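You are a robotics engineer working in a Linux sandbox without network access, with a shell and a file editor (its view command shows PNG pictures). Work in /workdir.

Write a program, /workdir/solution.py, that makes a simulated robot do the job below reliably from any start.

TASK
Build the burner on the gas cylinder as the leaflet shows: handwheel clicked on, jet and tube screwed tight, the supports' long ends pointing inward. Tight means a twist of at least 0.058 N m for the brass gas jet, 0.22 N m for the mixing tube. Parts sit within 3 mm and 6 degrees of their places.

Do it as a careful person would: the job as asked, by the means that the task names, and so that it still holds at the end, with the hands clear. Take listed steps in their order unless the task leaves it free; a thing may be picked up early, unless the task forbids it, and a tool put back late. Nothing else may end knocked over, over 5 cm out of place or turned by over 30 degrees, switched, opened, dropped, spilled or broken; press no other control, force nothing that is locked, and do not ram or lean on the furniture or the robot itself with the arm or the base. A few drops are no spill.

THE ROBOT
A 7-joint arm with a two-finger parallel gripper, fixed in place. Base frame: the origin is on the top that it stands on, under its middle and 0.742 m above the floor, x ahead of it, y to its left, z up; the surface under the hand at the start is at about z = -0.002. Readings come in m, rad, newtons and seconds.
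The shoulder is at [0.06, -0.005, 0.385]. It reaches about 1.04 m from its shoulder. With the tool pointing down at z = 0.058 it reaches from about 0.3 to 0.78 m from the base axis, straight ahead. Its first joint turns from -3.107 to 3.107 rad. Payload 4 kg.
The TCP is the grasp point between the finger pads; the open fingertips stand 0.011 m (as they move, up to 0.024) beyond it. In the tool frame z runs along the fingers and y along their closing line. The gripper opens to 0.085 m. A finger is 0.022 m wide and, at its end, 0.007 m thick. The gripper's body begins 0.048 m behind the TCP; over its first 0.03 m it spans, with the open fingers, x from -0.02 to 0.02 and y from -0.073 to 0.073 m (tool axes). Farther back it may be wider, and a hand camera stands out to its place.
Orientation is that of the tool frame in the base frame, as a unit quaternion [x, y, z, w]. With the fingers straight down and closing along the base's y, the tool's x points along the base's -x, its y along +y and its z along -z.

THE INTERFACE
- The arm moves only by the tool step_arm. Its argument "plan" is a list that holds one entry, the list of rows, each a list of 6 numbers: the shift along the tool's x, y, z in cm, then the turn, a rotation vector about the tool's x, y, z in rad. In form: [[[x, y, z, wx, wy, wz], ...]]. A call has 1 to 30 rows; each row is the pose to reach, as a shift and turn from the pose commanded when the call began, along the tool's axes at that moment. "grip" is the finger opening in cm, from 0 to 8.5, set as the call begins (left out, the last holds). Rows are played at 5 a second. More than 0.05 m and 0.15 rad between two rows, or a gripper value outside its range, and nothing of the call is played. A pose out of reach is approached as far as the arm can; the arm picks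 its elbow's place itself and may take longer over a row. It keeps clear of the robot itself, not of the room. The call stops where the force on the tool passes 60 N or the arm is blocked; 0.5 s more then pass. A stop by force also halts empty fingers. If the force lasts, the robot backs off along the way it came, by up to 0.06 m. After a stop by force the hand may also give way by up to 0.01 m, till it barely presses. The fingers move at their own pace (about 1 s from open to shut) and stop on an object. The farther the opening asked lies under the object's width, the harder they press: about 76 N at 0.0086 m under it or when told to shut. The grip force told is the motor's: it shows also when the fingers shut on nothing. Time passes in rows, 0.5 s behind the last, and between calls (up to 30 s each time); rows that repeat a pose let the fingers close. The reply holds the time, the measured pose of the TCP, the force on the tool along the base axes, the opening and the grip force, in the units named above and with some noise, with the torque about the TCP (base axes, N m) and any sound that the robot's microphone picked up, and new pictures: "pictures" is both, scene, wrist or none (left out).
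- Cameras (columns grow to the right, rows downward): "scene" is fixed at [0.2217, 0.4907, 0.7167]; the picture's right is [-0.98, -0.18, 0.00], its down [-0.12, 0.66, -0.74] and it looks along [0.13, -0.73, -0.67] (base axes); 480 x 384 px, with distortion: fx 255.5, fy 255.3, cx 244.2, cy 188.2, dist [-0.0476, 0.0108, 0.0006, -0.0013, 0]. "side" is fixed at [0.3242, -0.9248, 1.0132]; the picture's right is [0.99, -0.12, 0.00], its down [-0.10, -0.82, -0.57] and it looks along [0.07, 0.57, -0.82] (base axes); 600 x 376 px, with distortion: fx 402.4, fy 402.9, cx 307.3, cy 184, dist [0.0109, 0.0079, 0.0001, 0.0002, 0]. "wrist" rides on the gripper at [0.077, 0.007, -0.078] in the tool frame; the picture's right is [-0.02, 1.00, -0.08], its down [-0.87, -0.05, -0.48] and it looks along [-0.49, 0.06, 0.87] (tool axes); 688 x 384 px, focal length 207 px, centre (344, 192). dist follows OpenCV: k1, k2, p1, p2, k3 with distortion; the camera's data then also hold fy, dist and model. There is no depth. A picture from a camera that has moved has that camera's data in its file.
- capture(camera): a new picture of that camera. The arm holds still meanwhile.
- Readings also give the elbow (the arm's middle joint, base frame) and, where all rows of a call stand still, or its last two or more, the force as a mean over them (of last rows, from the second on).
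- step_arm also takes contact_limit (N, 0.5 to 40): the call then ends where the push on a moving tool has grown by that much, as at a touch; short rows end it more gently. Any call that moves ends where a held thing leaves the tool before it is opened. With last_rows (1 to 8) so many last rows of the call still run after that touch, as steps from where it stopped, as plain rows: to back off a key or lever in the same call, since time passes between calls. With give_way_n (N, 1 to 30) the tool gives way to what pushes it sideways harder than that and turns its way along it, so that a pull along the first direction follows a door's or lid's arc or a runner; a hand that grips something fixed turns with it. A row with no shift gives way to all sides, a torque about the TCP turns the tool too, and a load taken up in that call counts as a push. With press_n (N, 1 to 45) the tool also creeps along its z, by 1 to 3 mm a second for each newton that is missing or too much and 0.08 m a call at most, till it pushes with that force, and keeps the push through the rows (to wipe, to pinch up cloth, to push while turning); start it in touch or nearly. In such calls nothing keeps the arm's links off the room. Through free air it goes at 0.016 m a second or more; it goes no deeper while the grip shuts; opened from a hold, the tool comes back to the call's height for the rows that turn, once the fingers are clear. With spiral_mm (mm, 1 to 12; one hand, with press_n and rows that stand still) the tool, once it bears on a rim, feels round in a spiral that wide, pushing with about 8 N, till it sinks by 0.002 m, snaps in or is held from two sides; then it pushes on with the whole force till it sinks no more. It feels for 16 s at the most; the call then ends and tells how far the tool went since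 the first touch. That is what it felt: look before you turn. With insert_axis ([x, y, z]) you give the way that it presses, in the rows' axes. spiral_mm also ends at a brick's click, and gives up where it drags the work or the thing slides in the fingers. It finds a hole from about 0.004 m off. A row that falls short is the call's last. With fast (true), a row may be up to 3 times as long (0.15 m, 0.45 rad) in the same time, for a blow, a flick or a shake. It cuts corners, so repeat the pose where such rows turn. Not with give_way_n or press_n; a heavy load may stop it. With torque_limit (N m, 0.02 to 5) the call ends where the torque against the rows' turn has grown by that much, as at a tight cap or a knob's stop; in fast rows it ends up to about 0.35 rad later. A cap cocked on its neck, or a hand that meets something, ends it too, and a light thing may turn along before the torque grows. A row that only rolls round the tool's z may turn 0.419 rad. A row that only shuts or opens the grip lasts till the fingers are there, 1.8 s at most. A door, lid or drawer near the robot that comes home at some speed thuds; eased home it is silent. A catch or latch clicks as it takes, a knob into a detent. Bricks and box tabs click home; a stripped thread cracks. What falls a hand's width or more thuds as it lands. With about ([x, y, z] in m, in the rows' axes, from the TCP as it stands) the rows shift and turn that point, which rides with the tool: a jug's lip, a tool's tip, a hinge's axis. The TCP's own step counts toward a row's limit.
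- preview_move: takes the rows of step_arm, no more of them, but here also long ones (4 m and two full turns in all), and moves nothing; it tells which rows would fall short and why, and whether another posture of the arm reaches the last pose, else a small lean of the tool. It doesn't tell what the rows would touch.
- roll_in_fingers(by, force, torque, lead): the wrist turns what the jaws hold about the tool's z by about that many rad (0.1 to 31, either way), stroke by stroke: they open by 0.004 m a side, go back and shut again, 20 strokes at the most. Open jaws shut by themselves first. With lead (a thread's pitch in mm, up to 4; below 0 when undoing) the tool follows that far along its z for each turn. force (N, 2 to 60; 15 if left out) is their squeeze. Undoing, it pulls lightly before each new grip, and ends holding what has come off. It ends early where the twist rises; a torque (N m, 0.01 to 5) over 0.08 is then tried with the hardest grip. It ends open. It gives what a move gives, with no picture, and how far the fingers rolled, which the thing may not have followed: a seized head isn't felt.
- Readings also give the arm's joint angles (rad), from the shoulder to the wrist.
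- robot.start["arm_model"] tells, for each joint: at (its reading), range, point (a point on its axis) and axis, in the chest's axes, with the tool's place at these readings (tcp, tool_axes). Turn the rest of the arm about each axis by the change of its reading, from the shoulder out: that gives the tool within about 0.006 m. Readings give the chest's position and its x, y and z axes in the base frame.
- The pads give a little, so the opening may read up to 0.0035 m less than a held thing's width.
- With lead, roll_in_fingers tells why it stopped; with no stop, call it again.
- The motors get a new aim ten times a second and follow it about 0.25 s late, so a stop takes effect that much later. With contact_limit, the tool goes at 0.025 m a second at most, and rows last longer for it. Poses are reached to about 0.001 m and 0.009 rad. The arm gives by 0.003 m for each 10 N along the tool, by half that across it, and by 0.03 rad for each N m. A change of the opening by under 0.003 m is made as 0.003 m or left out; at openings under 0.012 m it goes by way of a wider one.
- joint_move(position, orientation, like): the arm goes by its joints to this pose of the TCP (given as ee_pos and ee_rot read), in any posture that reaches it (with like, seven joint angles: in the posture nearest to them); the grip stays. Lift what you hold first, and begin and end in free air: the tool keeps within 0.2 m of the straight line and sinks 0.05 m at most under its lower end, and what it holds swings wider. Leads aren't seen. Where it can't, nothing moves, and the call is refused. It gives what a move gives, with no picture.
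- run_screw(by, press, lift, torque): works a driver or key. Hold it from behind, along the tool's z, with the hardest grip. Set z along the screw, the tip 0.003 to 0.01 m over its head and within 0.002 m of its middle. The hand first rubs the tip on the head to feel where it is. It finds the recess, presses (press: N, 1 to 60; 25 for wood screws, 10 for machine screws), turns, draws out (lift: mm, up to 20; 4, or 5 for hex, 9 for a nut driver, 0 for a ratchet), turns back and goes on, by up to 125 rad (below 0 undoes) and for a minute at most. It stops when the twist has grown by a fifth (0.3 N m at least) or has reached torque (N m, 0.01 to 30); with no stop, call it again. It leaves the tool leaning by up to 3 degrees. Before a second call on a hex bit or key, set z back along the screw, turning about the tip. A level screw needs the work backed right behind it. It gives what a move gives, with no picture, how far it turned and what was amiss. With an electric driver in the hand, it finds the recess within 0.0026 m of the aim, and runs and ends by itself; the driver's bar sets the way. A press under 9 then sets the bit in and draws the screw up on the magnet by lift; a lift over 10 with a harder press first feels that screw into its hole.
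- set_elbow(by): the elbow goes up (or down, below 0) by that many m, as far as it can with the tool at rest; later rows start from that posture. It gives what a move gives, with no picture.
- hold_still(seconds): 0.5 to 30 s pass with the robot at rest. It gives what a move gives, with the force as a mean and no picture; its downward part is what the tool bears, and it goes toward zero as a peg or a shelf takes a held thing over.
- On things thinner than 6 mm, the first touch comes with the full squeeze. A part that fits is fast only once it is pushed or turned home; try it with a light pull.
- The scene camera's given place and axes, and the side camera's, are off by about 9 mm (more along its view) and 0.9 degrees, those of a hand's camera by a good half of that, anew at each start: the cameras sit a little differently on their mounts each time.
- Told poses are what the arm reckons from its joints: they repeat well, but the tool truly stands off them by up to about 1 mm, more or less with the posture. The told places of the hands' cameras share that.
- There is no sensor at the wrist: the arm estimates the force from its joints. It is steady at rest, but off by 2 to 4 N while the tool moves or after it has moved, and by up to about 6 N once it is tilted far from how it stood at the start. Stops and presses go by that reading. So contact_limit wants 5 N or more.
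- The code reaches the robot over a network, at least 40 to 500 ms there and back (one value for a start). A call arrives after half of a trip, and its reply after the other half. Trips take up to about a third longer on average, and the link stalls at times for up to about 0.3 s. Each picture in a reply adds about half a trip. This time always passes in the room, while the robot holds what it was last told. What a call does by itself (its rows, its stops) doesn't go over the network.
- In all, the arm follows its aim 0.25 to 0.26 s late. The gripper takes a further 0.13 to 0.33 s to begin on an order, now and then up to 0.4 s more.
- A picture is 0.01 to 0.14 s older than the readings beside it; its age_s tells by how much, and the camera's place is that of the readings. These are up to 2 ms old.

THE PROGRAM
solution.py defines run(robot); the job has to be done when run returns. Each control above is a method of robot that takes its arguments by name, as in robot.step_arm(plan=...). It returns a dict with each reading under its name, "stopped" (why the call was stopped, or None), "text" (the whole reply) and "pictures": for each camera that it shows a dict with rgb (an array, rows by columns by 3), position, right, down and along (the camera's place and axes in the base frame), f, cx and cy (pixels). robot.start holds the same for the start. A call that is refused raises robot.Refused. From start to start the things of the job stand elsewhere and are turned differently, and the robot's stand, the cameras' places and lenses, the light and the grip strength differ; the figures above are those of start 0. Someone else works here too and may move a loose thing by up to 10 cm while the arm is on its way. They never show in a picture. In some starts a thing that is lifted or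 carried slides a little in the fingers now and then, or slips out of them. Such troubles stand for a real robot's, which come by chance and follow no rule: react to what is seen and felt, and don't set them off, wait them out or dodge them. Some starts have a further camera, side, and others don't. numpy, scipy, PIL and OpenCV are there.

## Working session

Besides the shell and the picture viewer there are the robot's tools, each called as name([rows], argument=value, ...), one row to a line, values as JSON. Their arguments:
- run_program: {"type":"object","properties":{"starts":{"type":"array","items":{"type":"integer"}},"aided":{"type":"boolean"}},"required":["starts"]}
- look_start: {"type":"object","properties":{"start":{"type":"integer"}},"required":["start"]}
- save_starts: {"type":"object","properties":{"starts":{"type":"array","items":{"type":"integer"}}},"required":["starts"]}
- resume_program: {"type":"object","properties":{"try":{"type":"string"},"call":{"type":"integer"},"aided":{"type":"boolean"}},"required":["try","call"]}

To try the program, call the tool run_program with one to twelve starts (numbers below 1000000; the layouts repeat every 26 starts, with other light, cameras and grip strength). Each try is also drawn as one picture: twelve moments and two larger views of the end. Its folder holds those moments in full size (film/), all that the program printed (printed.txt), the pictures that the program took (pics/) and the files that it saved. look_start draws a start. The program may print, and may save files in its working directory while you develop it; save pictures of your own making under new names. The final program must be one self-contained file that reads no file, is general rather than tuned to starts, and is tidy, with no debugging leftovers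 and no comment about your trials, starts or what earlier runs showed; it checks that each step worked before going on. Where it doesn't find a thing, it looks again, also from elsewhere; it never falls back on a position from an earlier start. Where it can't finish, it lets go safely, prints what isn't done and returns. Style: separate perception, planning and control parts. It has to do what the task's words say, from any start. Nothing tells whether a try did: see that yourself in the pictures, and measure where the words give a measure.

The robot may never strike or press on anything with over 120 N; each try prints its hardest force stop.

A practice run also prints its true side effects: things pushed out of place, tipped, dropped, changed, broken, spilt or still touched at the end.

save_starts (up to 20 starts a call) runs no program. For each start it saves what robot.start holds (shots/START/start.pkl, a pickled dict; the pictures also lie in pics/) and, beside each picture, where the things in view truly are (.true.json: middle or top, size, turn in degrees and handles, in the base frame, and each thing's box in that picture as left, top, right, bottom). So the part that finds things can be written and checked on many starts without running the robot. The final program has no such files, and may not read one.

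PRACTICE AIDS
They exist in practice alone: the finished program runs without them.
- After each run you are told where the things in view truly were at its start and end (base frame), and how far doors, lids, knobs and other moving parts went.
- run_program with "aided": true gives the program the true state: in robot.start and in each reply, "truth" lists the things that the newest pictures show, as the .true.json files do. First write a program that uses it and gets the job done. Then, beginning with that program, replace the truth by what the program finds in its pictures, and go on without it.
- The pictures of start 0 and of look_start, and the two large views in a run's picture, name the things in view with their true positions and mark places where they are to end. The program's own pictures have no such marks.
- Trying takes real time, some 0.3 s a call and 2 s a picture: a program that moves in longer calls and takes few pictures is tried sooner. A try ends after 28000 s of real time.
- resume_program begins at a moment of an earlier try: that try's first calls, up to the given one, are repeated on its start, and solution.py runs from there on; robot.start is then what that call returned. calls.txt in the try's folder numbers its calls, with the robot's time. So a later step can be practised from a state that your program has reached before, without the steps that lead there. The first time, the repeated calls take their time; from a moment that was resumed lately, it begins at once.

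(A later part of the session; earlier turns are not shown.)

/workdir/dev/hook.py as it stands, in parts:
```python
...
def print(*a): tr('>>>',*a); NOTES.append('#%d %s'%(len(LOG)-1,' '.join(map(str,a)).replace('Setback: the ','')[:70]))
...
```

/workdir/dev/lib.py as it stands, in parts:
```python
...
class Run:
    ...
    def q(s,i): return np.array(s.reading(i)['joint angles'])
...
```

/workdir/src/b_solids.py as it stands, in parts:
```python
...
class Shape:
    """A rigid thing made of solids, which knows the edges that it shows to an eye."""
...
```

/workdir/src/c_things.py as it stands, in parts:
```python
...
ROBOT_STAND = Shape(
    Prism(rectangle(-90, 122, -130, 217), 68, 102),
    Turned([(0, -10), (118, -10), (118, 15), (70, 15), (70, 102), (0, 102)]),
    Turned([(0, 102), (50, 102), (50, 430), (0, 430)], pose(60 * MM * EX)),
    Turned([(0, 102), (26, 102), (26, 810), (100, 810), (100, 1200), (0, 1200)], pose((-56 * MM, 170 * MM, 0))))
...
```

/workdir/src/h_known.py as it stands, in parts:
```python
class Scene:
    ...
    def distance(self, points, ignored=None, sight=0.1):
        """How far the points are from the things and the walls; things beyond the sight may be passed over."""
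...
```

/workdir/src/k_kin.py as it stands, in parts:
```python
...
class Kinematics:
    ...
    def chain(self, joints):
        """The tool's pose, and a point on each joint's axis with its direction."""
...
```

```bash
cd /workdir; cat src/d_views.py src/h_known.py; cat dev/t39.py; cat dev/hook.py; cat dev/build.sh; cat dev/lib.py
```

```text
# ======================================================================================
# Perception
# ======================================================================================

EDGE_CONTRAST = 12.0  # grey levels per pixel at which an edge counts half
EDGE_BINS = 12


def tool_pose(reading):
    return pose(reading["ee_pos"], Rotation.from_quat(reading["ee_rot"]).as_matrix())


def camera_pose(picture):
    axes = np.column_stack([picture["right"], picture["down"], picture["along"]])
    return pose(picture["position"], Rotation.from_matrix(axes).as_matrix())


def blur(image, sigma):
    return cv2.GaussianBlur(image.astype(np.float32), (0, 0), sigma)


def vivid(rgb):
    """The picture with its colours doubled, so that things stand out from grain and shadows."""
    colours = rgb.astype(np.float32)
    return 2 * colours - colours.mean(axis=2, keepdims=True)


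def tones_of(rgb):
    """Per pixel, as logarithms: red over green, green over blue, and brightness."""
    red, green, blue = np.log(rgb.astype(np.float32) + 8).transpose(2, 0, 1)
    return np.dstack([red - green, green - blue, (red + green + blue) / 3])


def edge_maps(image):
    """How much of an edge each pixel shows (0 to 255), for each direction of the edge's normal."""
    smooth = blur(image, 0.6)
    gx, gy = (cv2.Sobel(smooth, cv2.CV_32F, *order) / 8 for order in ((1, 0), (0, 1)))
    xx, xy, yy = (gx * gx).sum(axis=2), (gx * gy).sum(axis=2), (gy * gy).sum(axis=2)
    maps = []
    for angle in around(EDGE_BINS).astype(np.float32):
        across = np.maximum((xx - yy) * np.cos(angle) + 2 * xy * np.sin(angle), 0)
        maps.append(blur(255 * across ** 2 / (xx + yy + 1e-3) / (xx + yy + EDGE_CONTRAST ** 2), 0.6))
    return np.array(maps).astype(np.uint8)


def edge_bin(normals):
    return np.round(azimuth(normals.T) / np.pi * EDGE_BINS).astype(int) % EDGE_BINS


class Camera:
    """Where the wrist camera sits on the hand: as told, and as measured."""

    def __init__(self, reading, picture):
        self.told_mount = inverse(tool_pose(reading)) @ camera_pose(picture)
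        self.mount = self.told_mount.copy()


class View:
    """One picture of the wrist camera."""

    def __init__(self, picture, camera, gap):
        self.camera, self.gap = camera, gap
        self.tool = camera_pose(picture) @ inverse(camera.told_mount)
        self.focal = picture["f"]
        self.centre = np.array([picture["cx"], picture["cy"]]) - 0.5
        self.rgb = np.asarray(picture["rgb"])
        self.size = np.array(self.rgb.shape[1::-1])
        self.vivid = vivid(self.rgb)
        self.tones = tones_of(blur(self.rgb, 0.7))
        self.edge_maps = edge_maps(self.vivid)

    @property
    def pose(self):
        return self.tool @ self.camera.mount

    @property
    def eye(self):
        return self.pose[:3, 3]

    def open_sight(self):
        """The pixels that the hand doesn't cover."""
        return ~self.cover([apply(self.tool, hull) for hull in finger_hulls(self.gap)])

    def cover(self, hulls, margin=2):
        """The pixels covered by convex bodies, with a margin."""
        mask = np.zeros(self.size[::-1], np.uint8)
        for hull in hulls:
            depth = (hull - self.eye) @ self.pose[:3, 2:3] - 5 * MM
            ahead = depth[:, 0] > 0
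            if ahead.any():
                share = depth[ahead, None] / (depth[ahead, None] - depth[~ahead])
                cut = hull[ahead, None] * (1 - share) + hull[~ahead] * share
                pixels = self.project(np.vstack([hull[ahead], *cut]))
                cv2.fillConvexPoly(mask, cv2.convexHull(np.round(pixels).astype(np.int32)), 1)
        return cv2.dilate(mask, np.ones((2 * margin + 1,) * 2, np.uint8)) > 0

    def past(self, things):
        """The view with these things blanked out."""
        view = copy.copy(self)
        view.open_sight = self.open_sight & ~self.cover([hull for thing in things for hull in thing.hulls()])
        return view

    def project(self, points):
        local = apply(inverse(self.pose), points)
        return local[..., :2] / np.maximum(local[..., 2:], 1e-4) * self.focal + self.centre

    def cells(self, pixels):
        """Row and column indices of the pixels, clamped to the picture."""
        index = np.round(np.clip(pixels, 0, self.size - 1)).astype(int)
        return index[..., 1], index[..., 0]

    def shows(self, pixels):
        return np.all((pixels > 3) & (pixels < self.size - 4), axis=-1) & self.open_sight[self.cells(pixels)]

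    def outline(self, shape, frame, spacing=2.5):
        """Points on a shape's visible edges, about so many pixels apart, with their pixels and normals."""
        pixel = norm(self.eye - frame[:3, 3]) / self.focal
        points, directions = shape.edges(apply(np.linalg.inv(frame), self.eye), spacing * pixel)
        points = apply(frame, points)
        pixels = self.project(points)
        along = self.project(points + pixel * directions @ frame[:3, :3].T) - pixels
        broadside = norm(along) > 0.25
        return points[broadside], pixels[broadside], unit(along[broadside, ::-1] * (1, -1))

    def nearest_edges(self, pixels, normals, window):
        """How far along each normal the likeliest edge lies, in pixels, and how clear it is (0 to 1)."""
        offsets = np.arange(-window - 1, window + 1.01, 0.25)
        across = pixels[:, None] + offsets[:, None] * normals[:, None]
        along = normals[:, None, ::-1] * (1, -1)
        profile = np.mean([cv2.remap(self.vivid, (across + k * along).astype(np.float32), None, cv2.INTER_CUBIC)
                           for k in (-1, 0, 1)], axis=0)
        slope = 4 * norm(ndimage.gaussian_filter1d(profile, 2, axis=1, order=1))
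        before, here, after, offsets = slope[:, :-2], slope[:, 1:-1], slope[:, 2:], offsets[1:-1]
        peaks = (here >= before) & (here > after) & (np.abs(offsets) <= window)
        merit = peaks * here / (here + 2 * EDGE_CONTRAST) * np.exp(-(offsets / window) ** 2)
        best = np.arange(len(pixels)), merit.argmax(axis=1)
        before, here, after = before[best], here[best], after[best]
        fine = 0.125 * np.clip((before - after) / (before - 2 * here + after - 1e-6), -1, 1)
        return offsets[best[1]] + fine, peaks[best] * here ** 2 / (here ** 2 + EDGE_CONTRAST ** 2)


def slide(direction, spread):
    """A freedom of a fit: a shift of about that spread."""
    move = np.zeros((4, 4))
    move[:3, 3] = np.asarray(direction) * spread
    return move


def swing(axis, about, spread):
    """A freedom of a fit: a turn of about that spread."""
    move = np.zeros((4, 4))
    move[:3, :3] = np.cross(np.eye(3), axis) * spread
    move[:3, 3] = -move[:3, :3] @ about
    return move


def swell(about, spread):
    """A freedom of a fit: a change of size by about that share."""
    move = np.zeros((4, 4))
    move[:3] = np.column_stack([np.eye(3), -about]) * spread
    return move


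def scan(shape, frames, offsets, views, own=False):
    """Tries every frame at every offset; gives each frame's best match and its place, best first.

    own says that the shape belongs to the hand, which then doesn't count as covering it.
    """
    results = []
    for frame in frames:
        total, count = np.zeros(len(offsets)), np.zeros(len(offsets))
        for view in views:
            points, _, normals = view.outline(shape, frame, spacing=3.5)
            pixels = view.project(points + offsets[:, None])
            shown = own | view.shows(pixels)
            total += np.sum(view.edge_maps[(edge_bin(normals), *view.cells(pixels))] * shown, axis=1) / 255
            count += 0.7 * shown.sum(axis=1) + 0.3 * len(points)
        match = total / np.maximum(count, 1)
        results.append((match.max(), shifted(frame, offsets[match.argmax()])))
    return sorted(results, key=lambda result: -result[0])


def pixel_shifts(view, points, directions, moves):
    """For each move, by how many pixels it shifts the points along their directions in the picture."""
    pixels = view.project(points)
    return [np.sum((view.project(points + 1e-3 * apply(move, points)) - pixels) * directions, axis=1) / 1e-3
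            for move in moves]


def moved(frame, moves, amounts):
    return expm(np.tensordot(amounts, moves, 1)) @ frame


def edge_equations(shape, frame, view, window, moves, own=False):
    """One row for each edge point: its shift in pixels under each move, its miss, and its weight."""
    points, pixels, normals = view.outline(shape, frame)
    shown = own | view.shows(pixels)
    if not shown.any():
        return np.zeros((0, len(moves) + 2))
    return np.column_stack([*pixel_shifts(view, points[shown], normals[shown], moves),
                            *view.nearest_edges(pixels[shown], normals[shown], window)])


def robust_step(equations, window, so_far):
    """How much of each move meets the equations best, stray edges aside; all moves tend to zero."""
    rows = np.vstack(equations)
    shifts, misses, clarity = rows[:, :-2], rows[:, -2], rows[:, -1]
    step = np.zeros(len(so_far))
    for tolerance in window * np.array([2, 1, 0.6, 0.45, 0.45, 0.45]):
        weights = clarity / (1 + ((misses - shifts @ step) / tolerance) ** 2) ** 2
        step = np.linalg.solve(shifts.T @ (shifts * weights[:, None]) + np.eye(len(step)),
                               shifts.T @ (weights * misses) - so_far)
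    return step


def fit(shape, frame, views, moves, windows=(3, 2, 1.5, 1.2)):
    """Moves the frame, within the given freedoms, until the shape's edges lie on those in the views."""
    so_far = np.zeros(len(moves))
    for window in windows:
        step = robust_step([edge_equations(shape, frame, view, window, moves) for view in views], window, so_far)
        so_far += step
        frame = moved(frame, moves, step)
    return frame


def agreement(shape, frame, views, own=False):
    """The share of the shape's visible edges that the views bear out."""
    rows = np.vstack([edge_equations(shape, frame, view, 1.5, [], own) for view in views])
    return np.sum(rows[:, 1] * np.exp(-(rows[:, 0] / 0.8) ** 2)) / (len(rows) + 8)


def calibrate(camera, views, valve=None, windows=(3, 2, 2, 1.5, 1.2, 1.2)):
    """Corrects the camera's mount on the finger pads and, if given, on the valve, whose frame it returns."""
    eye = camera.mount[:3, 3]
    mount_moves = [slide(axis, 5 * MM) for axis in np.eye(3)] + [swing(axis, eye, 0.5 * DEG) for axis in np.eye(3)]
    valve_moves = [] if valve is None else valve_freedoms(valve)
    so_far = np.zeros(6 + len(valve_moves))
    for window in windows:
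        equations = []
        for view in views:
            moves = [-view.tool @ move @ inverse(view.tool) for move in mount_moves]
            fixed = [0 * move for move in valve_moves]
            rows = edge_equations(pads(view.gap), view.tool, view, window, moves + fixed, own=True)
            rows[:, -1] /= len(views)
            equations.append(rows)
            if valve is not None:
                equations.append(edge_equations(VALVE, valve, view, window, moves + valve_moves))
        step = robust_step(equations, window, so_far)
        so_far += step
        camera.mount = moved(camera.mount, mount_moves, step[:6])
        if valve is not None:
            valve = moved(valve, valve_moves, step[6:])
    return valve


def valve_freedoms(valve):
    origin = valve[:3, 3]
    return [slide(axis, 10 * MM) for axis in np.eye(3)] + [swing(EZ, origin, 5 * DEG), swell(origin, 0.03)]


def calibrate_on_pads(camera, views):
    """A first correction of the camera's mount, from where the pads appear."""
    offsets = lattice(*[(axis, 14 * MM, 1 * MM) for axis in camera.mount[:3, :2].T],
                      (camera.mount[:3, 2], 18 * MM, 2 * MM))
    found = []
    for view in views:
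        match, frame = scan(pads(view.gap), [view.tool], offsets @ view.tool[:3, :3].T, [view], own=True)[0]
        found.append(apply(inverse(view.tool), frame[:3, 3]))
    camera.mount = shifted(camera.mount, -np.median(found, axis=0))
    calibrate(camera, views)


class Scene:
    """What is known of the room."""

    def __init__(self):
        self.things = [Thing(ROBOT_STAND, pose())]
        self.palette = self.table = self.bounds = self.valve = None
        self.level = 0.0  # the table's height
        self.clarity = 1.0  # how well a thing in plain sight agrees with the pictures of this camera
        self.floor = 0.3  # the hand stays above this height, which is lowered once the tall things are known
        self.headroom = 0.0  # and this much higher on its longer ways

    def set_table(self, table):
        """Walls may stand at the table's edges, so the arm stays over the table or its own base."""
        base = np.array([0.2 * heading(angle)[:2] for angle in around(8)])
        self.table = table
        self.bounds = cv2.convexHull(np.vstack([table, base]).astype(np.float32))[:, 0].astype(float)

    def all(self, part):
        return [thing for thing in self.things if thing.part is part]

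    def loose(self):
        return [thing for thing in self.things if thing.part and not thing.seat]

    def forget(self, things):
        self.things = [thing for thing in self.things if thing not in things]

    def put(self, part, frame, seat=None):
        """Notes a part in this frame, in place of what its seat held."""
        self.forget([thing for thing in self.things if seat and thing.seat is seat])
        self.things.append(Thing(part.shape, frame, part=part, seat=seat))
        return self.things[-1]

    def distance(self, points, ignored=None, sight=0.1):
        """How far the points are from the things and the walls; things beyond the sight may be passed over."""
        distances = -polygon_distance(points[:, :2], self.bounds)
        for thing in self.things:
            near = norm(points - thing.middle) < thing.shape.reach + sight
            if thing is not ignored and near.any():
                distances[near] = np.minimum(distances[near], thing.distance(points[near]))
        return distances

    def hides(self, points, eye):
        """For each point, whether a thing other than those at the point stands between it and the eye."""
        return np.any([thing.hides(points, eye) & (thing.distance(points) > 0) & (norm(thing.middle - points) > 0.02)
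                       for thing in self.things], axis=0)
from lib import *
import collections
st=collections.defaultdict(list)
for d in sorted(sum([glob.glob(f'../runs/{a}_*/states.pkl') for a in sys.argv[1:]],[])):
    R=Run(d.split('/')[2])
    for k in sorted(k[1] for k in R.S if not isinstance(k,int) and k[0]=='seat'):
        name,h,r=R.S[('seat',k)]; p=PN[name]
        if r is None or p not in (JET,WHEEL,TUBE): continue
        sc=R.scene(k); vs=[R.view(i) for i in R.caps(0,k)[-2:]]; th=Thing(p.shape,r)
        true=any(NAMES.get(t['name']) is p and norm(t['centre']-th.middle)<.01 for v in vs for t in v.truth)
        sc_=[]
        for view in vs:
            points, pixels, normals = view.outline(VALVE, sc.valve,1.5)
            b=th.hides(points,view.eye); m,s=view.nearest_edges(pixels[b],normals[b],1.5); sc_+=list(s*np.exp(-(m/.8)**2))
        st[name,true].append('%.2f/%.2f'%(agreement(p.shape,r,vs),np.mean(sc_)))
for k,v in st.items(): print(k,' '.join(v).replace('0.','.'))


# ---- dev hook ----
import pickle as _pk, time as _time, traceback as _tb
np.set_printoptions(precision=3,suppress=True,linewidth=200)
LOG=[]; TRUTH={}; _F=open('trace.txt','w'); _print=print; NOTES=[]; ROBOT=None
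def tr(*a): _print('#%d t%.0f c%.0f'%(len(LOG)-1,ROBOT.t if ROBOT else 0,_time.process_time()),*a,file=_F,flush=True)
def print(*a): tr('>>>',*a); NOTES.append('#%d %s'%(len(LOG)-1,' '.join(map(str,a)).replace('Setback: the ','')[:70]))
def r1(x): return np.round(np.asarray(x,float),1)
class Rec:
    def __init__(s,r):
        s._r=r; s.start=r.start; s.Refused=r.Refused; LOG.append(('start',{},s._pack(r.start))); s.t=0
    def _pack(s,o):
        o=dict(o); o['pictures']={k:dict(v,rgb=cv2.imencode('.png',np.asarray(v['rgb']))[1]) for k,v in (o.get('pictures') or {}).items() if k=='wrist'}; return o
    def __getattr__(s,n):
        def f(**k):
            try: o=getattr(s._r,n)(**k)
            except s.Refused as e:
                LOG.append((n,k,str(e))); tr('REFUSED',n,str(e)[:200]); raise
            LOG.append((n,k,s._pack(o))); s.t=o.get('time') or s.t
            if n=='capture':
                for nm in {t['name'] for t in o.get('truth') or []}: TRUTH[nm]=[t for t in o['truth'] if t['name']==nm]
            ex=[l for l in o['text'].split('\n') if 'stops so far' not in l and l.split(':')[0] not in ('time','ee_pos','ee_rot','contact_force','mean force','torque','finger_gap','finger_force','joint angles','elbow','chest position','chest axes',"joints allow a turn about the tool's z of")]
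            if ex and n!='capture': tr('   ',n,' | '.join(ex).replace('the force on the tool changed by as much as was asked','TOUCH')[:150],o.get('contact_force'))
            if s.t>2500: raise RuntimeError('too long')
            return o
        return f
def dif(part,a,b):
    "shift of the middle (mm) and tilt (deg) from frame a to frame b"
    ax=2 if part.round else 0
    return '%s %.1fdeg'%(r1((apply(b,part.shape.middle)-apply(a,part.shape.middle))/MM),max(angle_between(a[:3,k],b[:3,k]) for k in (2,ax))/DEG)
def vs_truth(part,frame):
    ts=[truth_thing(t,size_of(frame)) for n,tt in TRUTH.items() if NAMES.get(n) is part for t in tt]
    return ' err '+dif(part,min(ts,key=lambda t:norm(t.middle-apply(frame,part.shape.middle))).frame,frame) if ts else ''
def wrap_(owner,name,say):
    f=owner[name] if isinstance(owner,dict) else getattr(owner,name)
    def g(*a,**k):
        r=f(*a,**k)
        try: m=say(r,*a)
        except Exception: m=_tb.format_exc()[-300:]
        if m: tr(name,m)
        return r
    owner.__setitem__(name,g) if isinstance(owner,dict) else setattr(owner,name,g)
def say_tf(r): 
    return 'None' if r is None else 'grip %d cost %.1f %.1f tilts %s'%(r.hold.part.grips.index(r.hold.grip),r.pick.cost,r.place.cost,[round(angle_between((b.frame@inverse(r.hold.frame))[:3,2],-EZ)/DEG) for b in (r.pick,r.place)])
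STATES={}
def snap(b):
    sc=b.scene; STATES[len(LOG)-1]=dict(mount=b.arm.camera.mount,valve=sc.valve,clarity=sc.clarity,level=sc.level,table=sc.table,pal=(sc.palette.room,sc.palette.table),leaflet=sc.things[2].frame,things=[(t.part.name,t.frame,t.seat and SEATS.index(t.seat)) for t in sc.things if t.part])
def hooks(G):
    wrap_(G,'take_stock',lambda r,sc,v:' '.join('%s%s'%(t.part.name.split()[-1][:3],np.round(t.middle[:2],2)) for t in sc.loose()))
    wrap_(G,'look_again',lambda r,sc,v,t:t.part.name+(' NONE' if not r else ' %d views ag %.2f at %s moved %s%s'%(len(v),agreement(r.shape,r.frame,v),r.middle,dif(t.part,t.frame,r.frame),vs_truth(t.part,r.frame))))
    wrap_(G,'final_sighting',lambda r,p,f,v:'NONE'+vs_truth(p,f) if r is None else 'ag %.2f %s%s'%(agreement(p.shape,r,[v]),dif(p,f,r),vs_truth(p,r)))
    wrap_(G,'frame_in_hand',lambda r,p,f,v:STATES.update({('hand',len(LOG)-1):(p.name,f,r)}) or 'gap %.1f ag %.2f>%.2f %s%s was%s'%(v.gap/MM,agreement(p.shape,v.tool@f,[v]),agreement(p.shape,v.tool@r,[v]),dif(p,f,r),vs_truth(p,v.tool@r),vs_truth(p,v.tool@f)))
    wrap_(G,'frame_on_burner',lambda r,p,h,v,c:STATES.update({('seat',len(LOG)-1):(p.name,h,r)}) or p.name+(' NONE'+vs_truth(p,h) if r is None else ' ag %.2f %s%s'%(agreement(p.shape,r,v),dif(p,h,r),vs_truth(p,r))))
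    wrap_(Arm,'insert',lambda r,a,f,c:'%s at %s F %s'%(r,dif(a.hold.part,f,a.pose@a.hold.frame),a.reading['contact_force']))
    wrap_(Arm,'press',lambda r,a,d,f,s:'%g N at %s'%(f,r1(a.pose[:3,3]/MM)))
    wrap_(Planner,'detour',lambda r,*a:say_tf(r))
    wrap_(Scout,'locate',lambda r,s,p:snap(BUILDER))
    wrap_(Scout,'survey',lambda r,s:snap(BUILDER) or 'valve %s %.3f level %.1f'%(s.scene.valve[:3,3],size_of(s.scene.valve),s.scene.level/MM))
    wrap_(Builder,'do_step',lambda r,b,s:snap(b) or '===== '+s.part.name)
    wrap_(Builder,'__init__',lambda r,b,rb:G.update(BUILDER=b))
    pk=Builder.pick
    def pick(b,t,tf): tr('pick',t.part.name,say_tf(tf)); return pk(b,t,tf)
    Builder.pick=pick
hooks(globals())
_run=run
def run(robot):
    global ROBOT
    ROBOT=Rec(robot)
    try: _run(ROBOT)
    except Exception: tr(_tb.format_exc()); _print(_tb.format_exc()[-400:])
    _print('t%.0f c%.0f'%(ROBOT.t,_time.process_time()),'; '.join(NOTES[:3]+NOTES[3:][-1:]),len(NOTES))
    _pk.dump(LOG,open('log.pkl','wb')); _pk.dump(STATES,open('states.pkl','wb'))
#!/bin/bash
# build.sh [extra.py ...]: no argument = final program
cd /workdir
if [ $# -eq 0 ]; then cat src/*.py > solution.py; else
( cat src/*.py; echo; sed -n '/^NAMES=/,/return Thing(sh/p' dev/lib.py; for f in "$@"; do cat dev/$f; done; cat dev/hook.py ) > solution.py; fi
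python -m py_compile solution.py && wc -l solution.py
import glob,pickle,sys,time,os
for _f in sorted(glob.glob('/workdir/src/*.py')): exec(compile(open(_f).read(),_f,'exec'))
np.set_printoptions(precision=3,suppress=True,linewidth=200)
def loadrun(d,pat='*',cam=None):
    ws=[pickle.load(open(f,'rb')) for f in sorted(glob.glob(f'{d}/{pat}.pkl'))]
    if cam is None: T=ws[0]['T']; cam=Camera({'ee_pos':T[:3,3],'ee_rot':Rotation.from_matrix(T[:3,:3]).as_quat()},ws[0])
    tr={}
    for w in ws:
        for t in w.get('truth') or []: tr[(t['name'],round(t['centre'][0],2) if 'support' in t['name'] else 0,round(t['centre'][1],2) if 'support' in t['name'] else 0)]=t
    return cam,[View(w,cam,w['gap'] or .085) for w in ws],list(tr.values())
def tile(ims,cols,out='/workdir/dev/v.png'):
    ims=list(ims)
    while len(ims)%cols: ims.append(ims[0]*0)
    cv2.imwrite(out,np.vstack([np.hstack(ims[i:i+cols]) for i in range(0,len(ims),cols)]))
def overlay(v,items,size=(480,400),pad=8,label='',mask=False,whole=False):
    P=[v.outline(s,f,2.0)[1] for s,f in items]; A=np.clip(np.vstack(P),0,v.size)
    lo,hi=(np.zeros(2),v.size) if whole else (A.min(0)-pad,A.max(0)+pad); z=min(size/(hi-lo)); c=(lo+hi)/2
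    M=np.array([[z,0,size[0]/2-z*c[0]],[0,z,size[1]/2-z*c[1]]])
    src=v.rgb[:,:,::-1].copy()
    if mask: src[~v.open_sight,0]=120
    im=cv2.warpAffine(src,M,size,flags=cv2.INTER_CUBIC); im=(255*(im/255.)**0.8).astype(np.uint8)
    for pts,col in zip(P,[(255,0,255),(0,255,0),(255,255,0),(0,0,255)]*5):
        for p in np.clip(pts@M[:,:2].T+M[:,2],-9,9999): cv2.circle(im,tuple(np.round(p).astype(int)),1 if z>1.5 else 0,col,-1)
    cv2.putText(im,label,(3,14),0,0.5,(0,255,255),1); return im
NAMES={'red handwheel':WHEEL,'brass gas jet':JET,'wind shield':SHIELD,'mixing tube':TUBE,'brass burner head':HEAD,'black burner cap':CAP,'pan support':SUPPORT,'parts board':BOARD,'slotted block':BLOCK}
def truth_thing(t,s):
    c=np.array(t['centre']); y=t['yaw']*DEG; ti=t['tilt']*DEG; p=NAMES.get(t['name'])
    sh=p.shape if p else {'leaflet':LEAFLET}.get(t['name'])
    if sh is None: return None
    R=rotation(y*EZ)
    if p is SUPPORT: R=R@rotation(-ti*EY)
    elif p and t['tilt']>20: R=axes_from(heading(y-90*DEG)*np.sin(ti)+EZ*np.cos(ti),EZ)
    return Thing(sh,pose(c,R*s)@pose(-sh.middle),part=p)
def loadlog(d):
    L=pickle.load(open(f'/workdir/runs/{d}/log.pkl','rb'))
    for n,k,o in L:
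        if isinstance(o,dict):
            for p in o['pictures'].values(): p['rgb']=cv2.imdecode(p['rgb'],1)
    return L
def logviews(d):
    "camera, {call number: view}, truth by name"
    L=loadlog(d); cam=Camera(L[0][2],L[1][2]['pictures']['wrist']); gap=L[0][2]['finger_gap']; V={}; T={}
    for i,(n,k,o) in enumerate(L):
        if not isinstance(o,dict): continue
        if n=='capture':
            V[i]=View(o['pictures']['wrist'],cam,min(gap,.085)); V[i].truth=o.get('truth') or []
            for nm in {t['name'] for t in V[i].truth}:
                ts=[t for t in V[i].truth if t['name']==nm]
                if len(ts)>=len(T.get(nm,[])): T[nm]=ts
        else: gap=o['finger_gap']
    return cam,V,T
class Replay:
    class Refused(Exception): pass
    def __init__(s,d,strict=True): s.L=loadlog(d); s.i=0; s.start=s.L[0][2]; s.t=0
    def __getattr__(s,n):
        def f(**k):
            s.i+=1; m,kk,o=s.L[s.i]
            assert m==n,('replay diverged',s.i,m,n)
            if isinstance(o,str): raise s.Refused(o)
            s.t=o.get('time') or s.t
            return o
        return f
def loadsurvey(d):
    "scene after survey, views by call, truth"
    cam,V,T=logviews(d); S=pickle.load(open(f'/tmp/sv_{d}.pk','rb')); cam.mount=S['mount']
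    sc=Scene(); sc.set_table(S['table']); sc.valve=S['valve']; sc.level=S['level']; ks=sorted(V)
    sc.palette=Palette([V[k] for k in ks[1:5]]); sc.things+=[Thing(CYLINDER,sc.valve),Thing(LEAFLET,S['leaflet'],.01)]
    return sc,V,T
PN={p.name:p for p in KIT}
class Run:
    def __init__(s,d):
        d=os.path.basename(glob.glob(f'/workdir/runs/{d.replace("_","_start") if "start" not in d else d}')[0])
        s.d=d; s.L=pickle.load(open(f'/workdir/runs/{d}/log.pkl','rb')); s.S=pickle.load(open(f'/workdir/runs/{d}/states.pkl','rb')); s.kin=Kinematics(s.L[0][2])
        s.keys=sorted(k for k in s.S if isinstance(k,int)); s.cam=Camera(s.L[0][2],s.L[1][2]['pictures']['wrist'])
        if s.keys: s.cam.mount=s.S[s.keys[0]]['mount']
    def reading(s,i):
        while not (isinstance(s.L[i][2],dict) and 'joint angles' in s.L[i][2]): i-=1
        return s.L[i][2]
    def q(s,i): return np.array(s.reading(i)['joint angles'])
    def caps(s,a,b): return [i for i in range(a,min(b+1,len(s.L))) if s.L[i][0]=='capture']
    def view(s,i):
        p=dict(s.L[i][2]['pictures']['wrist']); p['rgb']=cv2.imdecode(p['rgb'],1); v=View(p,s.cam,float(np.clip(s.reading(i)['finger_gap'],0,.085))); v.truth=s.L[i][2].get('truth') or []; return v
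    def scene(s,i):
        S=s.S[max(k for k in s.keys if k<=i)]; sc=Scene(); sc.set_table(S['table']); sc.valve=S['valve']; sc.floor=sc.level=S['level']; sc.headroom=.14; sc.clarity=S.get('clarity',.7)
        sc.palette=Palette.__new__(Palette); sc.palette.room,sc.palette.table=S['pal']; sc.things+=[Thing(CYLINDER,sc.valve),Thing(LEAFLET,S['leaflet'],.01)]
        for n,F,k in S['things']: sc.put(PN[n],F,None if k is None else SEATS[k])
        return sc
def why(pl,q,gap,hold=None,ignored=None):
    "which thing is nearest to which body point"
    sc=pl.scene; keep=sc.things; r=pl.room(q,gap,hold,ignored); k=r.argmin(); n=len(hand_points(round(gap/MM))[0]); who='floor/wall'
    for t in keep:
        sc.things=[x for x in keep if x is not t]
        if pl.room(q,gap,hold,ignored)[k]>r[k]+1e-6: who=t.part.name if t.part else {id(CYLINDER):'cyl',id(LEAFLET):'leaflet',id(ROBOT_STAND):'stand'}[id(t.shape)]
    sc.things=keep
    return '%.1f %s %s'%(r[k]/MM,'hand%s'%np.round(hand_points(round(gap/MM))[0][k]/MM) if k<n else 'arm%d'%(k-n) if k<n+12 else 'load',who)
```

```bash
cd /workdir; cat dev/t35.py dev/t27.py dev/ed.py dev/show.sh dev/sb.sh; grep -l REFUSED runs/02[0-5]*/trace.txt; grep -h REFUSED runs/02[0-5]*/trace.txt | cut -c1-220 | head -30
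```

```text
from lib import *
pole=Shape(ROBOT_STAND.solids[2])
for d in sorted(sum([glob.glob(f'../runs/{a}_*/states.pkl') for a in sys.argv[1:]],[])):
    R=Run(d.split('/')[2]); ok=[]; bad=[]
    def dist(q):
        _,P,_=R.kin.chain(np.array(q)); return pole.distance(np.linspace(P[1],P[3],20)).min()
    for n,k,o in R.L:
        if n=='joint_move': (bad if isinstance(o,str) else ok).append((round(dist(k['like'])*1000),np.round(k['like'],2).tolist()))
    print(R.d,min(ok),sorted({(b[0],b[1][0],b[1][1]) for b in bad}))
print(R.kin.points, R.kin.low,R.kin.high)
from lib import *
def say(r): return 'None' if r is None else 'g%d cost %.1f %.1f tilts %s'%(r.hold.part.grips.index(r.hold.grip),r.pick.cost,r.place.cost,[round(angle_between((b.frame@inverse(r.hold.frame))[:3,2],-EZ)/DEG) for b in (r.pick,r.place)])
for a in sys.argv[1:]:
    d,i,k=a.split(':'); R=Run(d); sc=R.scene(int(i)); pl=Planner(R.kin,sc); seat=SEATS[int(k)]
    for th in [t for t in sc.loose() if t.part is seat.part]:
        t=time.time(); tf=pl.fitting(th,seat); t1=time.time(); df=tf or pl.detour(th,seat); t2=time.time(); n=None
        if df:
            sc.forget([th])
            try: n=len(pl.route(df.pick.loaded,df.place.loaded,width_of(df.hold),df.hold))
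            except Setback: n='NOROUTE'
            sc.things.append(th)
        print(a,th.middle,say(tf),'|',tf is None and say(df),'t %.1f %.1f %.1f'%(t1-t,t2-t1,time.time()-t2),n,df and why(pl,R.kin.follow(df.pick.frame@inverse(df.hold.frame),df.pick.free),opening_for(df.hold),None,th))
def sub(f,a,b):
    f='/workdir/'+f; s=open(f).read(); assert s.count(a)==1,(f,a,s.count(a)); open(f,'w').write(s.replace(a,b))
def between(f,a,b,new):
    f='/workdir/'+f; s=open(f).read(); assert s.count(a)==1,(f,a,s.count(a)); i=s.index(a); j=s.index(b,i+1) if b else len(s); open(f,'w').write(s[:i]+new+s[j:])
#!/bin/bash
# show.sh RUN_START sed-range [width]
sed 's/  */ /g; s/; the commanded pose.*\(got\|one\)//; s/\[ /[/g; s/ \]/]/g; s/deg/d/g; s/final_sighting/fs/; s/look_again/la/; s/frame_in_hand/fih/; s/frame_on_burner/fob/; s/ 2 views//; s/ c[0-9]* / /; s/Setback: //' /workdir/runs/${1/_/_start}/trace.txt | sed -n "$2" | cut -c1-${3:-200}
#!/bin/bash
# sb.sh RUN [before] : setbacks with context
for d in /workdir/runs/$1*; do grep -q ">>> S\|REFUSED\|Trace" $d/trace.txt && { echo "== ${d##*/}"; grep -B${2:-2} ">>> S\|REFUSED\|Trace" $d/trace.txt | grep -v '^--' | sed 's/  */ /g; s/; the commanded pose.*got//' | cut -c1-170; }; done; true
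runs/021_start56/trace.txt
runs/022_start65/trace.txt
runs/022_start67/trace.txt
runs/022_start76/trace.txt
runs/023_start57/trace.txt
runs/023_start64/trace.txt
runs/023_start65/trace.txt
runs/023_start66/trace.txt
runs/023_start67/trace.txt
runs/025_start78/trace.txt
runs/025_start81/trace.txt
#181 t504 c87 REFUSED joint_move it found no way there; nothing moved
#156 t426 c66 REFUSED joint_move it found no way there; nothing moved
#186 t516 c82 REFUSED joint_move it found no way there; nothing moved
#379 t1487 c742 REFUSED joint_move it found no way there; nothing moved
#46 t137 c57 REFUSED joint_move it found no way there; nothing moved
#105 t286 c78 REFUSED joint_move it found no way there; nothing moved
#97 t252 c57 REFUSED joint_move it found no way there; nothing moved
#476 t1275 c210 REFUSED joint_move it found no way there; nothing moved
#153 t434 c65 REFUSED joint_move it found no way there; nothing moved
#385 t1160 c196 REFUSED joint_move it found no way there; nothing moved
#387 t1163 c196 REFUSED joint_move it found no way there; nothing moved
#390 t1165 c196 REFUSED joint_move it found no way there; nothing moved
#398 t1185 c204 REFUSED joint_move it found no way there; nothing moved
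#401 t1189 c204 REFUSED joint_move it found no way there; nothing moved
#403 t1190 c204 REFUSED joint_move it found no way there; nothing moved
#412 t1216 c215 REFUSED joint_move it found no way there; nothing moved
#415 t1220 c215 REFUSED joint_move it found no way there; nothing moved
#417 t1221 c215 REFUSED joint_move it found no way there; nothing moved
#426 t1254 c225 REFUSED joint_move it found no way there; nothing moved
#428 t1258 c225 REFUSED joint_move it found no way there; nothing moved
#430 t1260 c225 REFUSED joint_move it found no way there; nothing moved
#438 t1285 c237 REFUSED joint_move it found no way there; nothing moved
#441 t1292 c237 REFUSED joint_move it found no way there; nothing moved
#443 t1294 c237 REFUSED joint_move it found no way there; nothing moved
#452 t1324 c249 REFUSED joint_move it found no way there; nothing moved
#454 t1326 c249 REFUSED joint_move it found no way there; nothing moved
#455 t1326 c249 REFUSED joint_move it found no way there; nothing moved
#463 t1351 c261 REFUSED joint_move it found no way there; nothing moved
#465 t1356 c261 REFUSED joint_move it found no way there; nothing moved
#466 t1356 c261 REFUSED joint_move it found no way there; nothing moved
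```

```bash
cd /workdir; cat src/e_scene.py; df -h /workdir | tail -1; du -sh runs
```

```text
class Thing:
    """Something in the room, with the room to leave round it; a part on the burner has its seat."""

    def __init__(self, shape, frame, margin=0.0, part=None, seat=None):
        self.shape, self.frame, self.margin, self.part, self.seat = shape, frame, margin, part, seat

    @property
    def middle(self):
        return apply(self.frame, self.shape.middle)

    def hulls(self):
        return [apply(self.frame, hull) for hull in self.shape.hulls]

    def distance(self, points):
        return self.shape.distance(apply(inverse(self.frame), points)) - self.margin

    def hides(self, points, eye):
        local = inverse(self.frame)
        return self.shape.hides(apply(local, points), apply(local, eye))


class Palette:
    """The colours of the wooden table and of the dull room in this light, and cues measured against them."""

    def __init__(self, views):
        tones = np.vstack([view.tones[view.open_sight][::7] for view in views])
        hues = tones[tones[:, 2] > np.percentile(tones[:, 2], 15), :2]
        warmth = hues @ (2, 1)
        self.room, self.table = (np.median(hues[np.abs(warmth - level) < 0.05], axis=0)
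                                 for level in np.percentile(warmth, (15, 95)))
        for _ in range(5):
            wooden = self.woodiness(hues) > WOOD_SHARE
            self.room, self.table = np.median(hues[~wooden], axis=0), np.median(hues[wooden], axis=0)

    def woodiness(self, tones):
        """0 for the room's colour, 1 for the table's."""
        way = (self.table - self.room) * (4, 1)
        return (tones[..., :2] - self.room) @ way / ((self.table - self.room) @ way)

    def likeness(self, colour, tones, ground):
        """How much the tones look like this colour against a wooden ground, from 0 to 1."""
        redder, yellower, lighter = (tones - ground).transpose(2, 0, 1)
        dull = ramp(self.woodiness(tones), 0.75, 0.4)
        cues = {"red": ramp(redder, 0.15, 0.4),
                "brass": np.maximum(ramp(yellower - 0.8 * redder, 0.03, 0.25), 0.7 * ramp(lighter, 0.1, 0.5)),
                "steel": dull,
                "black": dull * ramp(lighter, 0.15, -0.15),
                "wood": ramp(norm(np.dstack([2 * redder, 2 * yellower, np.maximum(lighter, 0)])), 0.06, 0.2)}
        return cues[colour] * ramp(self.woodiness(ground), 0.5, 0.75)


class Chart:
    """A square grid over the table, on which level planes are drawn as seen from straight above."""

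    def __init__(self, middle, reach, cell):
        self.corner, self.cell, self.count = np.asarray(middle)[:2] - reach, cell, int(2 * reach / cell)

    def points(self, cells, height):
        """The points at (column, row) cells."""
        flat = self.corner + np.asarray(cells) * self.cell
        return np.concatenate([flat, np.full(flat.shape[:-1] + (1,), height)], axis=-1)

    def grid(self, height):
        return self.points(np.dstack(np.meshgrid(*[np.arange(self.count)] * 2)), height)

    @staticmethod
    def draw(view, image, grid):
        """The image laid on a grid of points, and which of them the view shows."""
        pixels = view.project(grid)
        return cv2.remap(image.astype(np.float32), pixels.astype(np.float32), None, cv2.INTER_LINEAR), view.shows(pixels)

    def peaks(self, response, spacing, count, height):
        """The points with the strongest response, at least a spacing apart."""
        tops = (response > 0) & (response == ndimage.maximum_filter(response, int(2 * spacing / self.cell) + 1))
        order = np.argsort(-response[tops])[:count]
        return self.points(np.argwhere(tops)[order, ::-1], height), response[tops][order]


WOOD_SHARE = 0.6
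ROOM = Chart((0, 0), 1.4, 10 * MM)


def wood_votes(views, palette, height):
    """For each cell of the room's chart: 1 where the views show wood behind it, -1 where they don't."""
    total = count = 0
    for view in views:
        wood, shown = ROOM.draw(view, palette.woodiness(view.tones) > WOOD_SHARE, ROOM.grid(height))
        total, count = total + (2 * wood - 1) * shown, count + shown
    return total / np.maximum(count, 1)


def find_table(views, palette):
    """The corners of the table top, counter-clockwise."""
    labels, _ = ndimage.label(ndimage.binary_opening(wood_votes(views, palette, 0.0) > 0, iterations=2))
    areas = np.bincount(labels.ravel())[1:]
    cells = np.argwhere(np.isin(labels, 1 + np.flatnonzero(areas > 0.1 * areas.max())))[:, ::-1]
    return ROOM.points(cv2.boxPoints(cv2.minAreaRect(cells.astype(np.float32))), 0.0)[:, :2]


def stencil(outline, rim):
    """A filter for the room's chart that wants no wood inside an outline, and wood in a rim round it."""
    distance = polygon_distance(Chart((0, 0), 0.305, ROOM.cell).grid(0.0)[..., :2] + ROOM.cell / 2, outline)
    inside, beside = distance < 0, (distance > rim[0]) & (distance < rim[1])
    return beside / beside.sum() - 2 * inside / inside.sum()


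def find_cylinder(views, palette, table):
    """The valve's frame, roughly, or None."""
    body, floor = 0.08 * np.column_stack([np.cos(around(16)), np.sin(around(16))]), ROOM.grid(0.0)
    response = cv2.filter2D(wood_votes(views, palette, 0.09), -1, stencil(body, (0.04, 0.08)))
    response *= (polygon_distance(floor[..., :2], table) < -0.08) & (norm(floor) > 0.2)
    offsets = lattice((EX, 57 * MM, 3 * MM), (EY, 57 * MM, 3 * MM), (EZ, 30 * MM, 7.5 * MM))
    rings = scan(RING, map(pose, ROOM.peaks(response, 0.05, 8, (FLANGE_HEIGHT - 8) * MM)[0]), offsets, views)
    for _, ring in rings[:2]:
        offsets = lattice((EX, 4 * MM, 2 * MM), (EY, 4 * MM, 2 * MM), (EZ, 6 * MM, 6 * MM))
        match, frame = scan(VALVE, [turned(ring, angle * EZ) for angle in around(120)], offsets, views)[0]
        if match > 0.21:
            return fit(VALVE, frame, views, valve_freedoms(frame))
    return None


def measure_valve(camera, views, valve):
    """The valve's frame from views all round it, which also correct the camera's mount; None if it isn't there."""
    offsets = lattice((EX, 12 * MM, 2 * MM), (EY, 12 * MM, 2 * MM), (EZ, 27 * MM, 3 * MM))
    sizes = [sized(rigid(valve), scale) for scale in np.arange(0.93, 1.08, 0.02)]
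    results = [(0.3, None, camera.mount)]
    for _, frame in scan(VALVE, sizes, offsets, views)[2::-1]:
        frame = calibrate(camera, views, frame)
        results.append((agreement(VALVE, frame, views), frame, camera.mount))
    _, valve, camera.mount = max(results, key=first)
    return valve


def wood_share(shape, frame, views, palette):
    """The share of the shape that would lie where the views show the bare table."""
    wooden = []
    for view in views:
        pixels = view.project(apply(frame, shape.filling))
        wooden.extend(palette.woodiness(view.tones[view.cells(pixels[view.shows(pixels)])]) > WOOD_SHARE)
    return np.mean(wooden) if wooden else 1.0


def find_leaflet(views, palette, table, things):
    """The frame of the leaflet's stand, or None."""
    votes, floor = wood_votes(views, palette, 0.0), ROOM.grid(0.0)
    votes[polygon_distance(floor[..., :2], table) > 0] *= 0.4
    for thing in things:
        votes[thing.distance(floor + 0.08 * EZ) < 0.02] = 0.5
    footprint = np.array(rectangle(-0.2, 0.2, -0.09, 0.09))
    tries = []
    for angle in around(72)[:36]:
        turn = rotation(angle * EZ)
        response = cv2.filter2D(votes, -1, stencil(footprint @ turn[:2, :2].T, (0.015, 0.04)))
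        tries += [(strength, pose(spot, turn)) for spot, strength in zip(*ROOM.peaks(response, 0.05, 2, 0.0))]

    def fitted(frame, windows):
        origin = frame[:3, 3]
        moves = [slide(EX, 0.03), slide(EY, 0.03), slide(EZ, 2 * MM), swing(EZ, origin, 8 * DEG), swell(origin, 0.01)]
        frame = fit(LEAFLET, frame, views, moves, windows)
        growth = 0.5 * min(size_of(frame) - 1, 0.06)  # counts for the sheet's edge against the border printed on it
        return agreement(LEAFLET, frame, views) - wood_share(LEAFLET, frame, views, palette) + growth, frame

    frames = [sized(turned(frame, angle * EZ), 1.06) for _, frame in sorted(tries, key=first)[-8:] for angle in around(2)]
    _, rough = max((fitted(frame, (16, 12, 8, 5, 3, 2)) for frame in frames), key=first)
    frames = [rough @ expm(swell(-0.09 * EY, scale - size_of(rough))) for scale in np.arange(0.88, 1.13, 0.03)]
    merit, frame = max((fitted(frame, (8, 5, 3, 2)) for frame in frames), key=first)
    return frame if merit > 0.0 else None
/dev/vda        252G  4.9G   77G   6% /
3.4G	runs
```

```bash
cd /workdir/dev; cat > t35.py <<'E'
from lib import *
pole=Shape(ROBOT_STAND.solids[3]); rest=Shape(*ROBOT_STAND.solids[:3])
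OK=[];BAD=[]
for d in sorted(sum([glob.glob(f'../runs/{a}_*/states.pkl') for a in sys.argv[1:]],[])):
    R=Run(d.split('/')[2])
    def dist(q):
        _,P,A=R.kin.chain(np.array(q)); return [round(1000*pole.distance(x).min()) for x in (np.linspace(P[1],P[3],20),P[3][None],np.linspace(P[3],P[5],20))]
    for i,(n,k,o) in enumerate(R.L):
        if n=='joint_move': (BAD if isinstance(o,str) else OK).append((dist(k['like']),np.round(k['like'],2).tolist(),R.d,i, np.round(R.q(i-1),2).tolist()))
for x in sorted(OK,key=lambda x:x[0][1])[:12]: print('ok',x[:4])
for x in sorted(BAD,key=lambda x:x[0][1])[:40]: print('bad',x[:4],x[4][:2])
print(R.kin.points)
E
python t35.py 023 025
```

```text
ok ([59, 59, 59], [1.68, 0.51, 0.0, 2.09, 0.0, 0.56, -1.67], '025_start81', 294)
ok ([60, 60, 60], [1.58, 0.49, 0.0, 2.18, -0.23, 0.46, 1.59], '025_start81', 317)
ok ([61, 61, 61], [1.62, 0.51, 0.01, 2.05, -0.1, 0.6, -1.32], '025_start81', 293)
ok ([61, 61, 61], [1.65, 0.52, 0.0, 2.1, -0.02, 0.59, 0.19], '025_start81', 307)
ok ([62, 62, 62], [1.35, 0.3, -0.01, 2.24, -0.57, 0.68, -1.05], '025_start81', 354)
ok ([63, 63, 63], [-1.66, -0.13, -0.29, 2.01, 0.22, 1.25, -1.57], '025_start88', 341)
ok ([66, 66, 66], [1.73, 0.55, 0.01, 2.05, 0.07, 0.62, 1.19], '025_start81', 280)
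ok ([66, 66, 66], [1.56, 0.51, 0.01, 2.01, -0.19, 0.64, -0.98], '025_start81', 291)
ok ([67, 67, 67], [1.41, 0.44, 0.0, 2.39, -0.73, 0.4, -0.91], '025_start81', 347)
ok ([68, 68, 68], [1.58, 0.53, 0.01, 2.06, -0.16, 0.66, -0.75], '025_start81', 305)
ok ([69, 69, 66], [1.3, 0.23, 0.0, 1.44, 0.0, 1.47, 1.85], '023_start65', 372)
ok ([69, 69, 69], [1.6, 0.54, 0.0, 2.05, 0.16, 0.6, 1.14], '023_start66', 355)
bad ([58, 58, 58], [1.74, 0.51, 0.0, 2.13, 0.1, 0.52, 1.14], '025_start81', 304) [1.42, 0.55]
bad ([58, 58, 58], [1.74, 0.51, 0.0, 2.13, 0.1, 0.52, 1.14], '025_start81', 306) [1.57, 0.53]
bad ([58, 58, 58], [1.74, 0.51, 0.0, 2.13, 0.1, 0.52, 1.14], '025_start81', 308) [1.62, 0.52]
bad ([59, 59, 59], [1.74, 0.51, 0.0, 2.13, 0.1, 0.52, 1.13], '025_start81', 276) [1.69, 0.72]
bad ([59, 59, 59], [1.74, 0.51, 0.0, 2.13, 0.1, 0.52, 1.13], '025_start81', 278) [1.73, 0.62]
bad ([59, 59, 59], [1.74, 0.51, 0.0, 2.13, 0.1, 0.52, 1.13], '025_start81', 281) [1.72, 0.55]
bad ([59, 59, 59], [1.74, 0.51, 0.0, 2.13, 0.1, 0.52, -2.01], '025_start81', 290) [1.38, 0.51]
bad ([59, 59, 59], [1.74, 0.51, 0.0, 2.13, 0.1, 0.52, -2.01], '025_start81', 292) [1.56, 0.51]
bad ([59, 59, 59], [1.74, 0.51, 0.0, 2.13, 0.1, 0.52, -2.01], '025_start81', 295) [1.68, 0.51]
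bad ([6, 89, 89], [2.04, 0.84, 0.0, 1.62, 0.43, 1.1, 0.37], '023_start66', 385) [1.52, 0.53]
bad ([6, 89, 89], [2.04, 0.84, 0.0, 1.62, 0.43, 1.1, 0.37], '023_start66', 387) [1.75, 0.69]
bad ([6, 89, 89], [2.04, 0.84, 0.0, 1.62, 0.43, 1.1, 0.37], '023_start66', 390) [1.96, 0.79]
bad ([5, 102, 102], [2.05, 0.89, 0.0, 1.64, 0.42, 1.18, 0.39], '023_start66', 438) [1.23, 0.63]
bad ([5, 102, 102], [2.05, 0.89, 0.0, 1.64, 0.42, 1.18, 0.39], '023_start66', 441) [1.79, 0.8]
bad ([22, 102, 102], [1.96, 0.86, 0.01, 1.68, 0.33, 1.13, 0.13], '023_start66', 443) [1.86, 0.84]
bad ([106, 106, 89], [1.12, 0.03, -0.01, 1.93, -0.26, 1.26, -1.23], '025_start81', 353) [1.46, 0.43]
bad ([30, 117, 117], [1.92, 0.91, -0.01, 1.68, 0.36, 1.04, -1.95], '023_start66', 478) [1.8, 0.82]
bad ([8, 120, 120], [2.03, 0.97, 0.0, 1.52, 0.4, 1.31, 0.41], '023_start66', 398) [1.22, 0.68]
bad ([8, 120, 120], [2.03, 0.97, 0.0, 1.52, 0.4, 1.31, 0.41], '023_start66', 401) [1.75, 0.87]
bad ([27, 122, 122], [1.94, 0.93, -0.01, 1.57, 0.32, 1.25, 0.44], '023_start66', 403) [1.83, 0.9]
bad ([6, 126, 126], [2.04, 0.99, 0.0, 1.63, 0.43, 1.1, -2.78], '023_start66', 475) [1.68, 0.73]
bad ([6, 126, 126], [2.04, 0.99, 0.0, 1.63, 0.43, 1.1, -2.78], '023_start66', 476) [1.68, 0.73]
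bad ([15, 139, 139], [2.0, 1.04, -0.0, 1.51, 0.38, 1.25, 0.01], '023_start66', 430) [1.9, 0.96]
bad ([23, 141, 141], [1.96, 1.03, 0.02, 1.49, 0.22, 1.3, -2.52], '023_start66', 455) [1.87, 0.92]
bad ([141, 141, 141], [1.26, 0.64, 0.0, 1.09, 0.05, 1.56, -2.79], '025_start81', 323) [1.56, 0.49]
bad ([19, 145, 145], [1.98, 1.06, 0.0, 1.48, 0.37, 1.27, -2.15], '023_start66', 466) [1.91, 0.98]
bad ([-4, 148, 148], [2.09, 1.11, 0.0, 1.47, 0.45, 1.29, 0.33], '023_start66', 426) [1.54, 0.64]
bad ([-4, 148, 148], [2.09, 1.11, 0.0, 1.47, 0.45, 1.29, 0.33], '023_start66', 428) [1.8, 0.88]
bad ([13, 157, 157], [2.0, 1.14, -0.01, 1.4, 0.38, 1.4, 0.3], '023_start66', 417) [1.88, 1.03]
bad ([-11, 166, 166], [2.12, 1.23, 0.0, 1.33, 0.47, 1.46, -2.83], '023_start66', 463) [1.69, 0.72]
bad ([-11, 166, 166], [2.12, 1.23, 0.0, 1.33, 0.47, 1.46, -2.83], '023_start66', 465) [1.91, 0.98]
bad ([-11, 167, 167], [2.13, 1.24, 0.0, 1.32, 0.47, 1.46, 0.32], '023_start66', 412) [1.06, 0.3]
bad ([-11, 167, 167], [2.13, 1.24, 0.0, 1.32, 0.47, 1.46, 0.32], '023_start66', 415) [1.76, 0.93]
bad ([-12, 167, 167], [2.13, 1.24, 0.0, 1.32, 0.47, 1.47, -2.83], '023_start66', 452) [1.59, 0.61]
bad ([-12, 167, 167], [2.13, 1.24, 0.0, 1.32, 0.47, 1.47, -2.83], '023_start66', 454) [1.87, 0.92]
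bad ([185, 209, 209], [0.38, 0.44, 0.07, 1.78, -0.33, 0.56, 0.68], '023_start64', 97) [-0.02, 0.29]
bad ([185, 215, 215], [0.54, 0.52, -0.08, 1.7, 0.97, 0.17, -0.96], '023_start65', 153) [0.39, 0.52]
bad ([183, 277, 277], [-0.27, 0.47, 0.08, 1.75, -0.35, 0.47, 0.71], '023_start67', 192) [-0.51, 0.37]
bad ([179, 322, 322], [-1.25, 0.53, -0.02, 1.82, 0.24, 0.46, -0.83], '023_start57', 105) [-1.3, 0.43]
bad ([182, 357, 357], [-0.62, 0.63, 0.06, 1.71, -0.84, 0.42, -0.21], '023_start67', 99) [-0.51, 0.44]
[[ 0.06   0.     0.256]
 [ 0.06  -0.005  0.385]
 [ 0.104 -0.012  0.591]
 [ 0.149 -0.007  0.796]
 [ 0.347 -0.074  0.795]
 [ 0.446 -0.11   0.794]
 [ 0.446 -0.11   0.627]]
```

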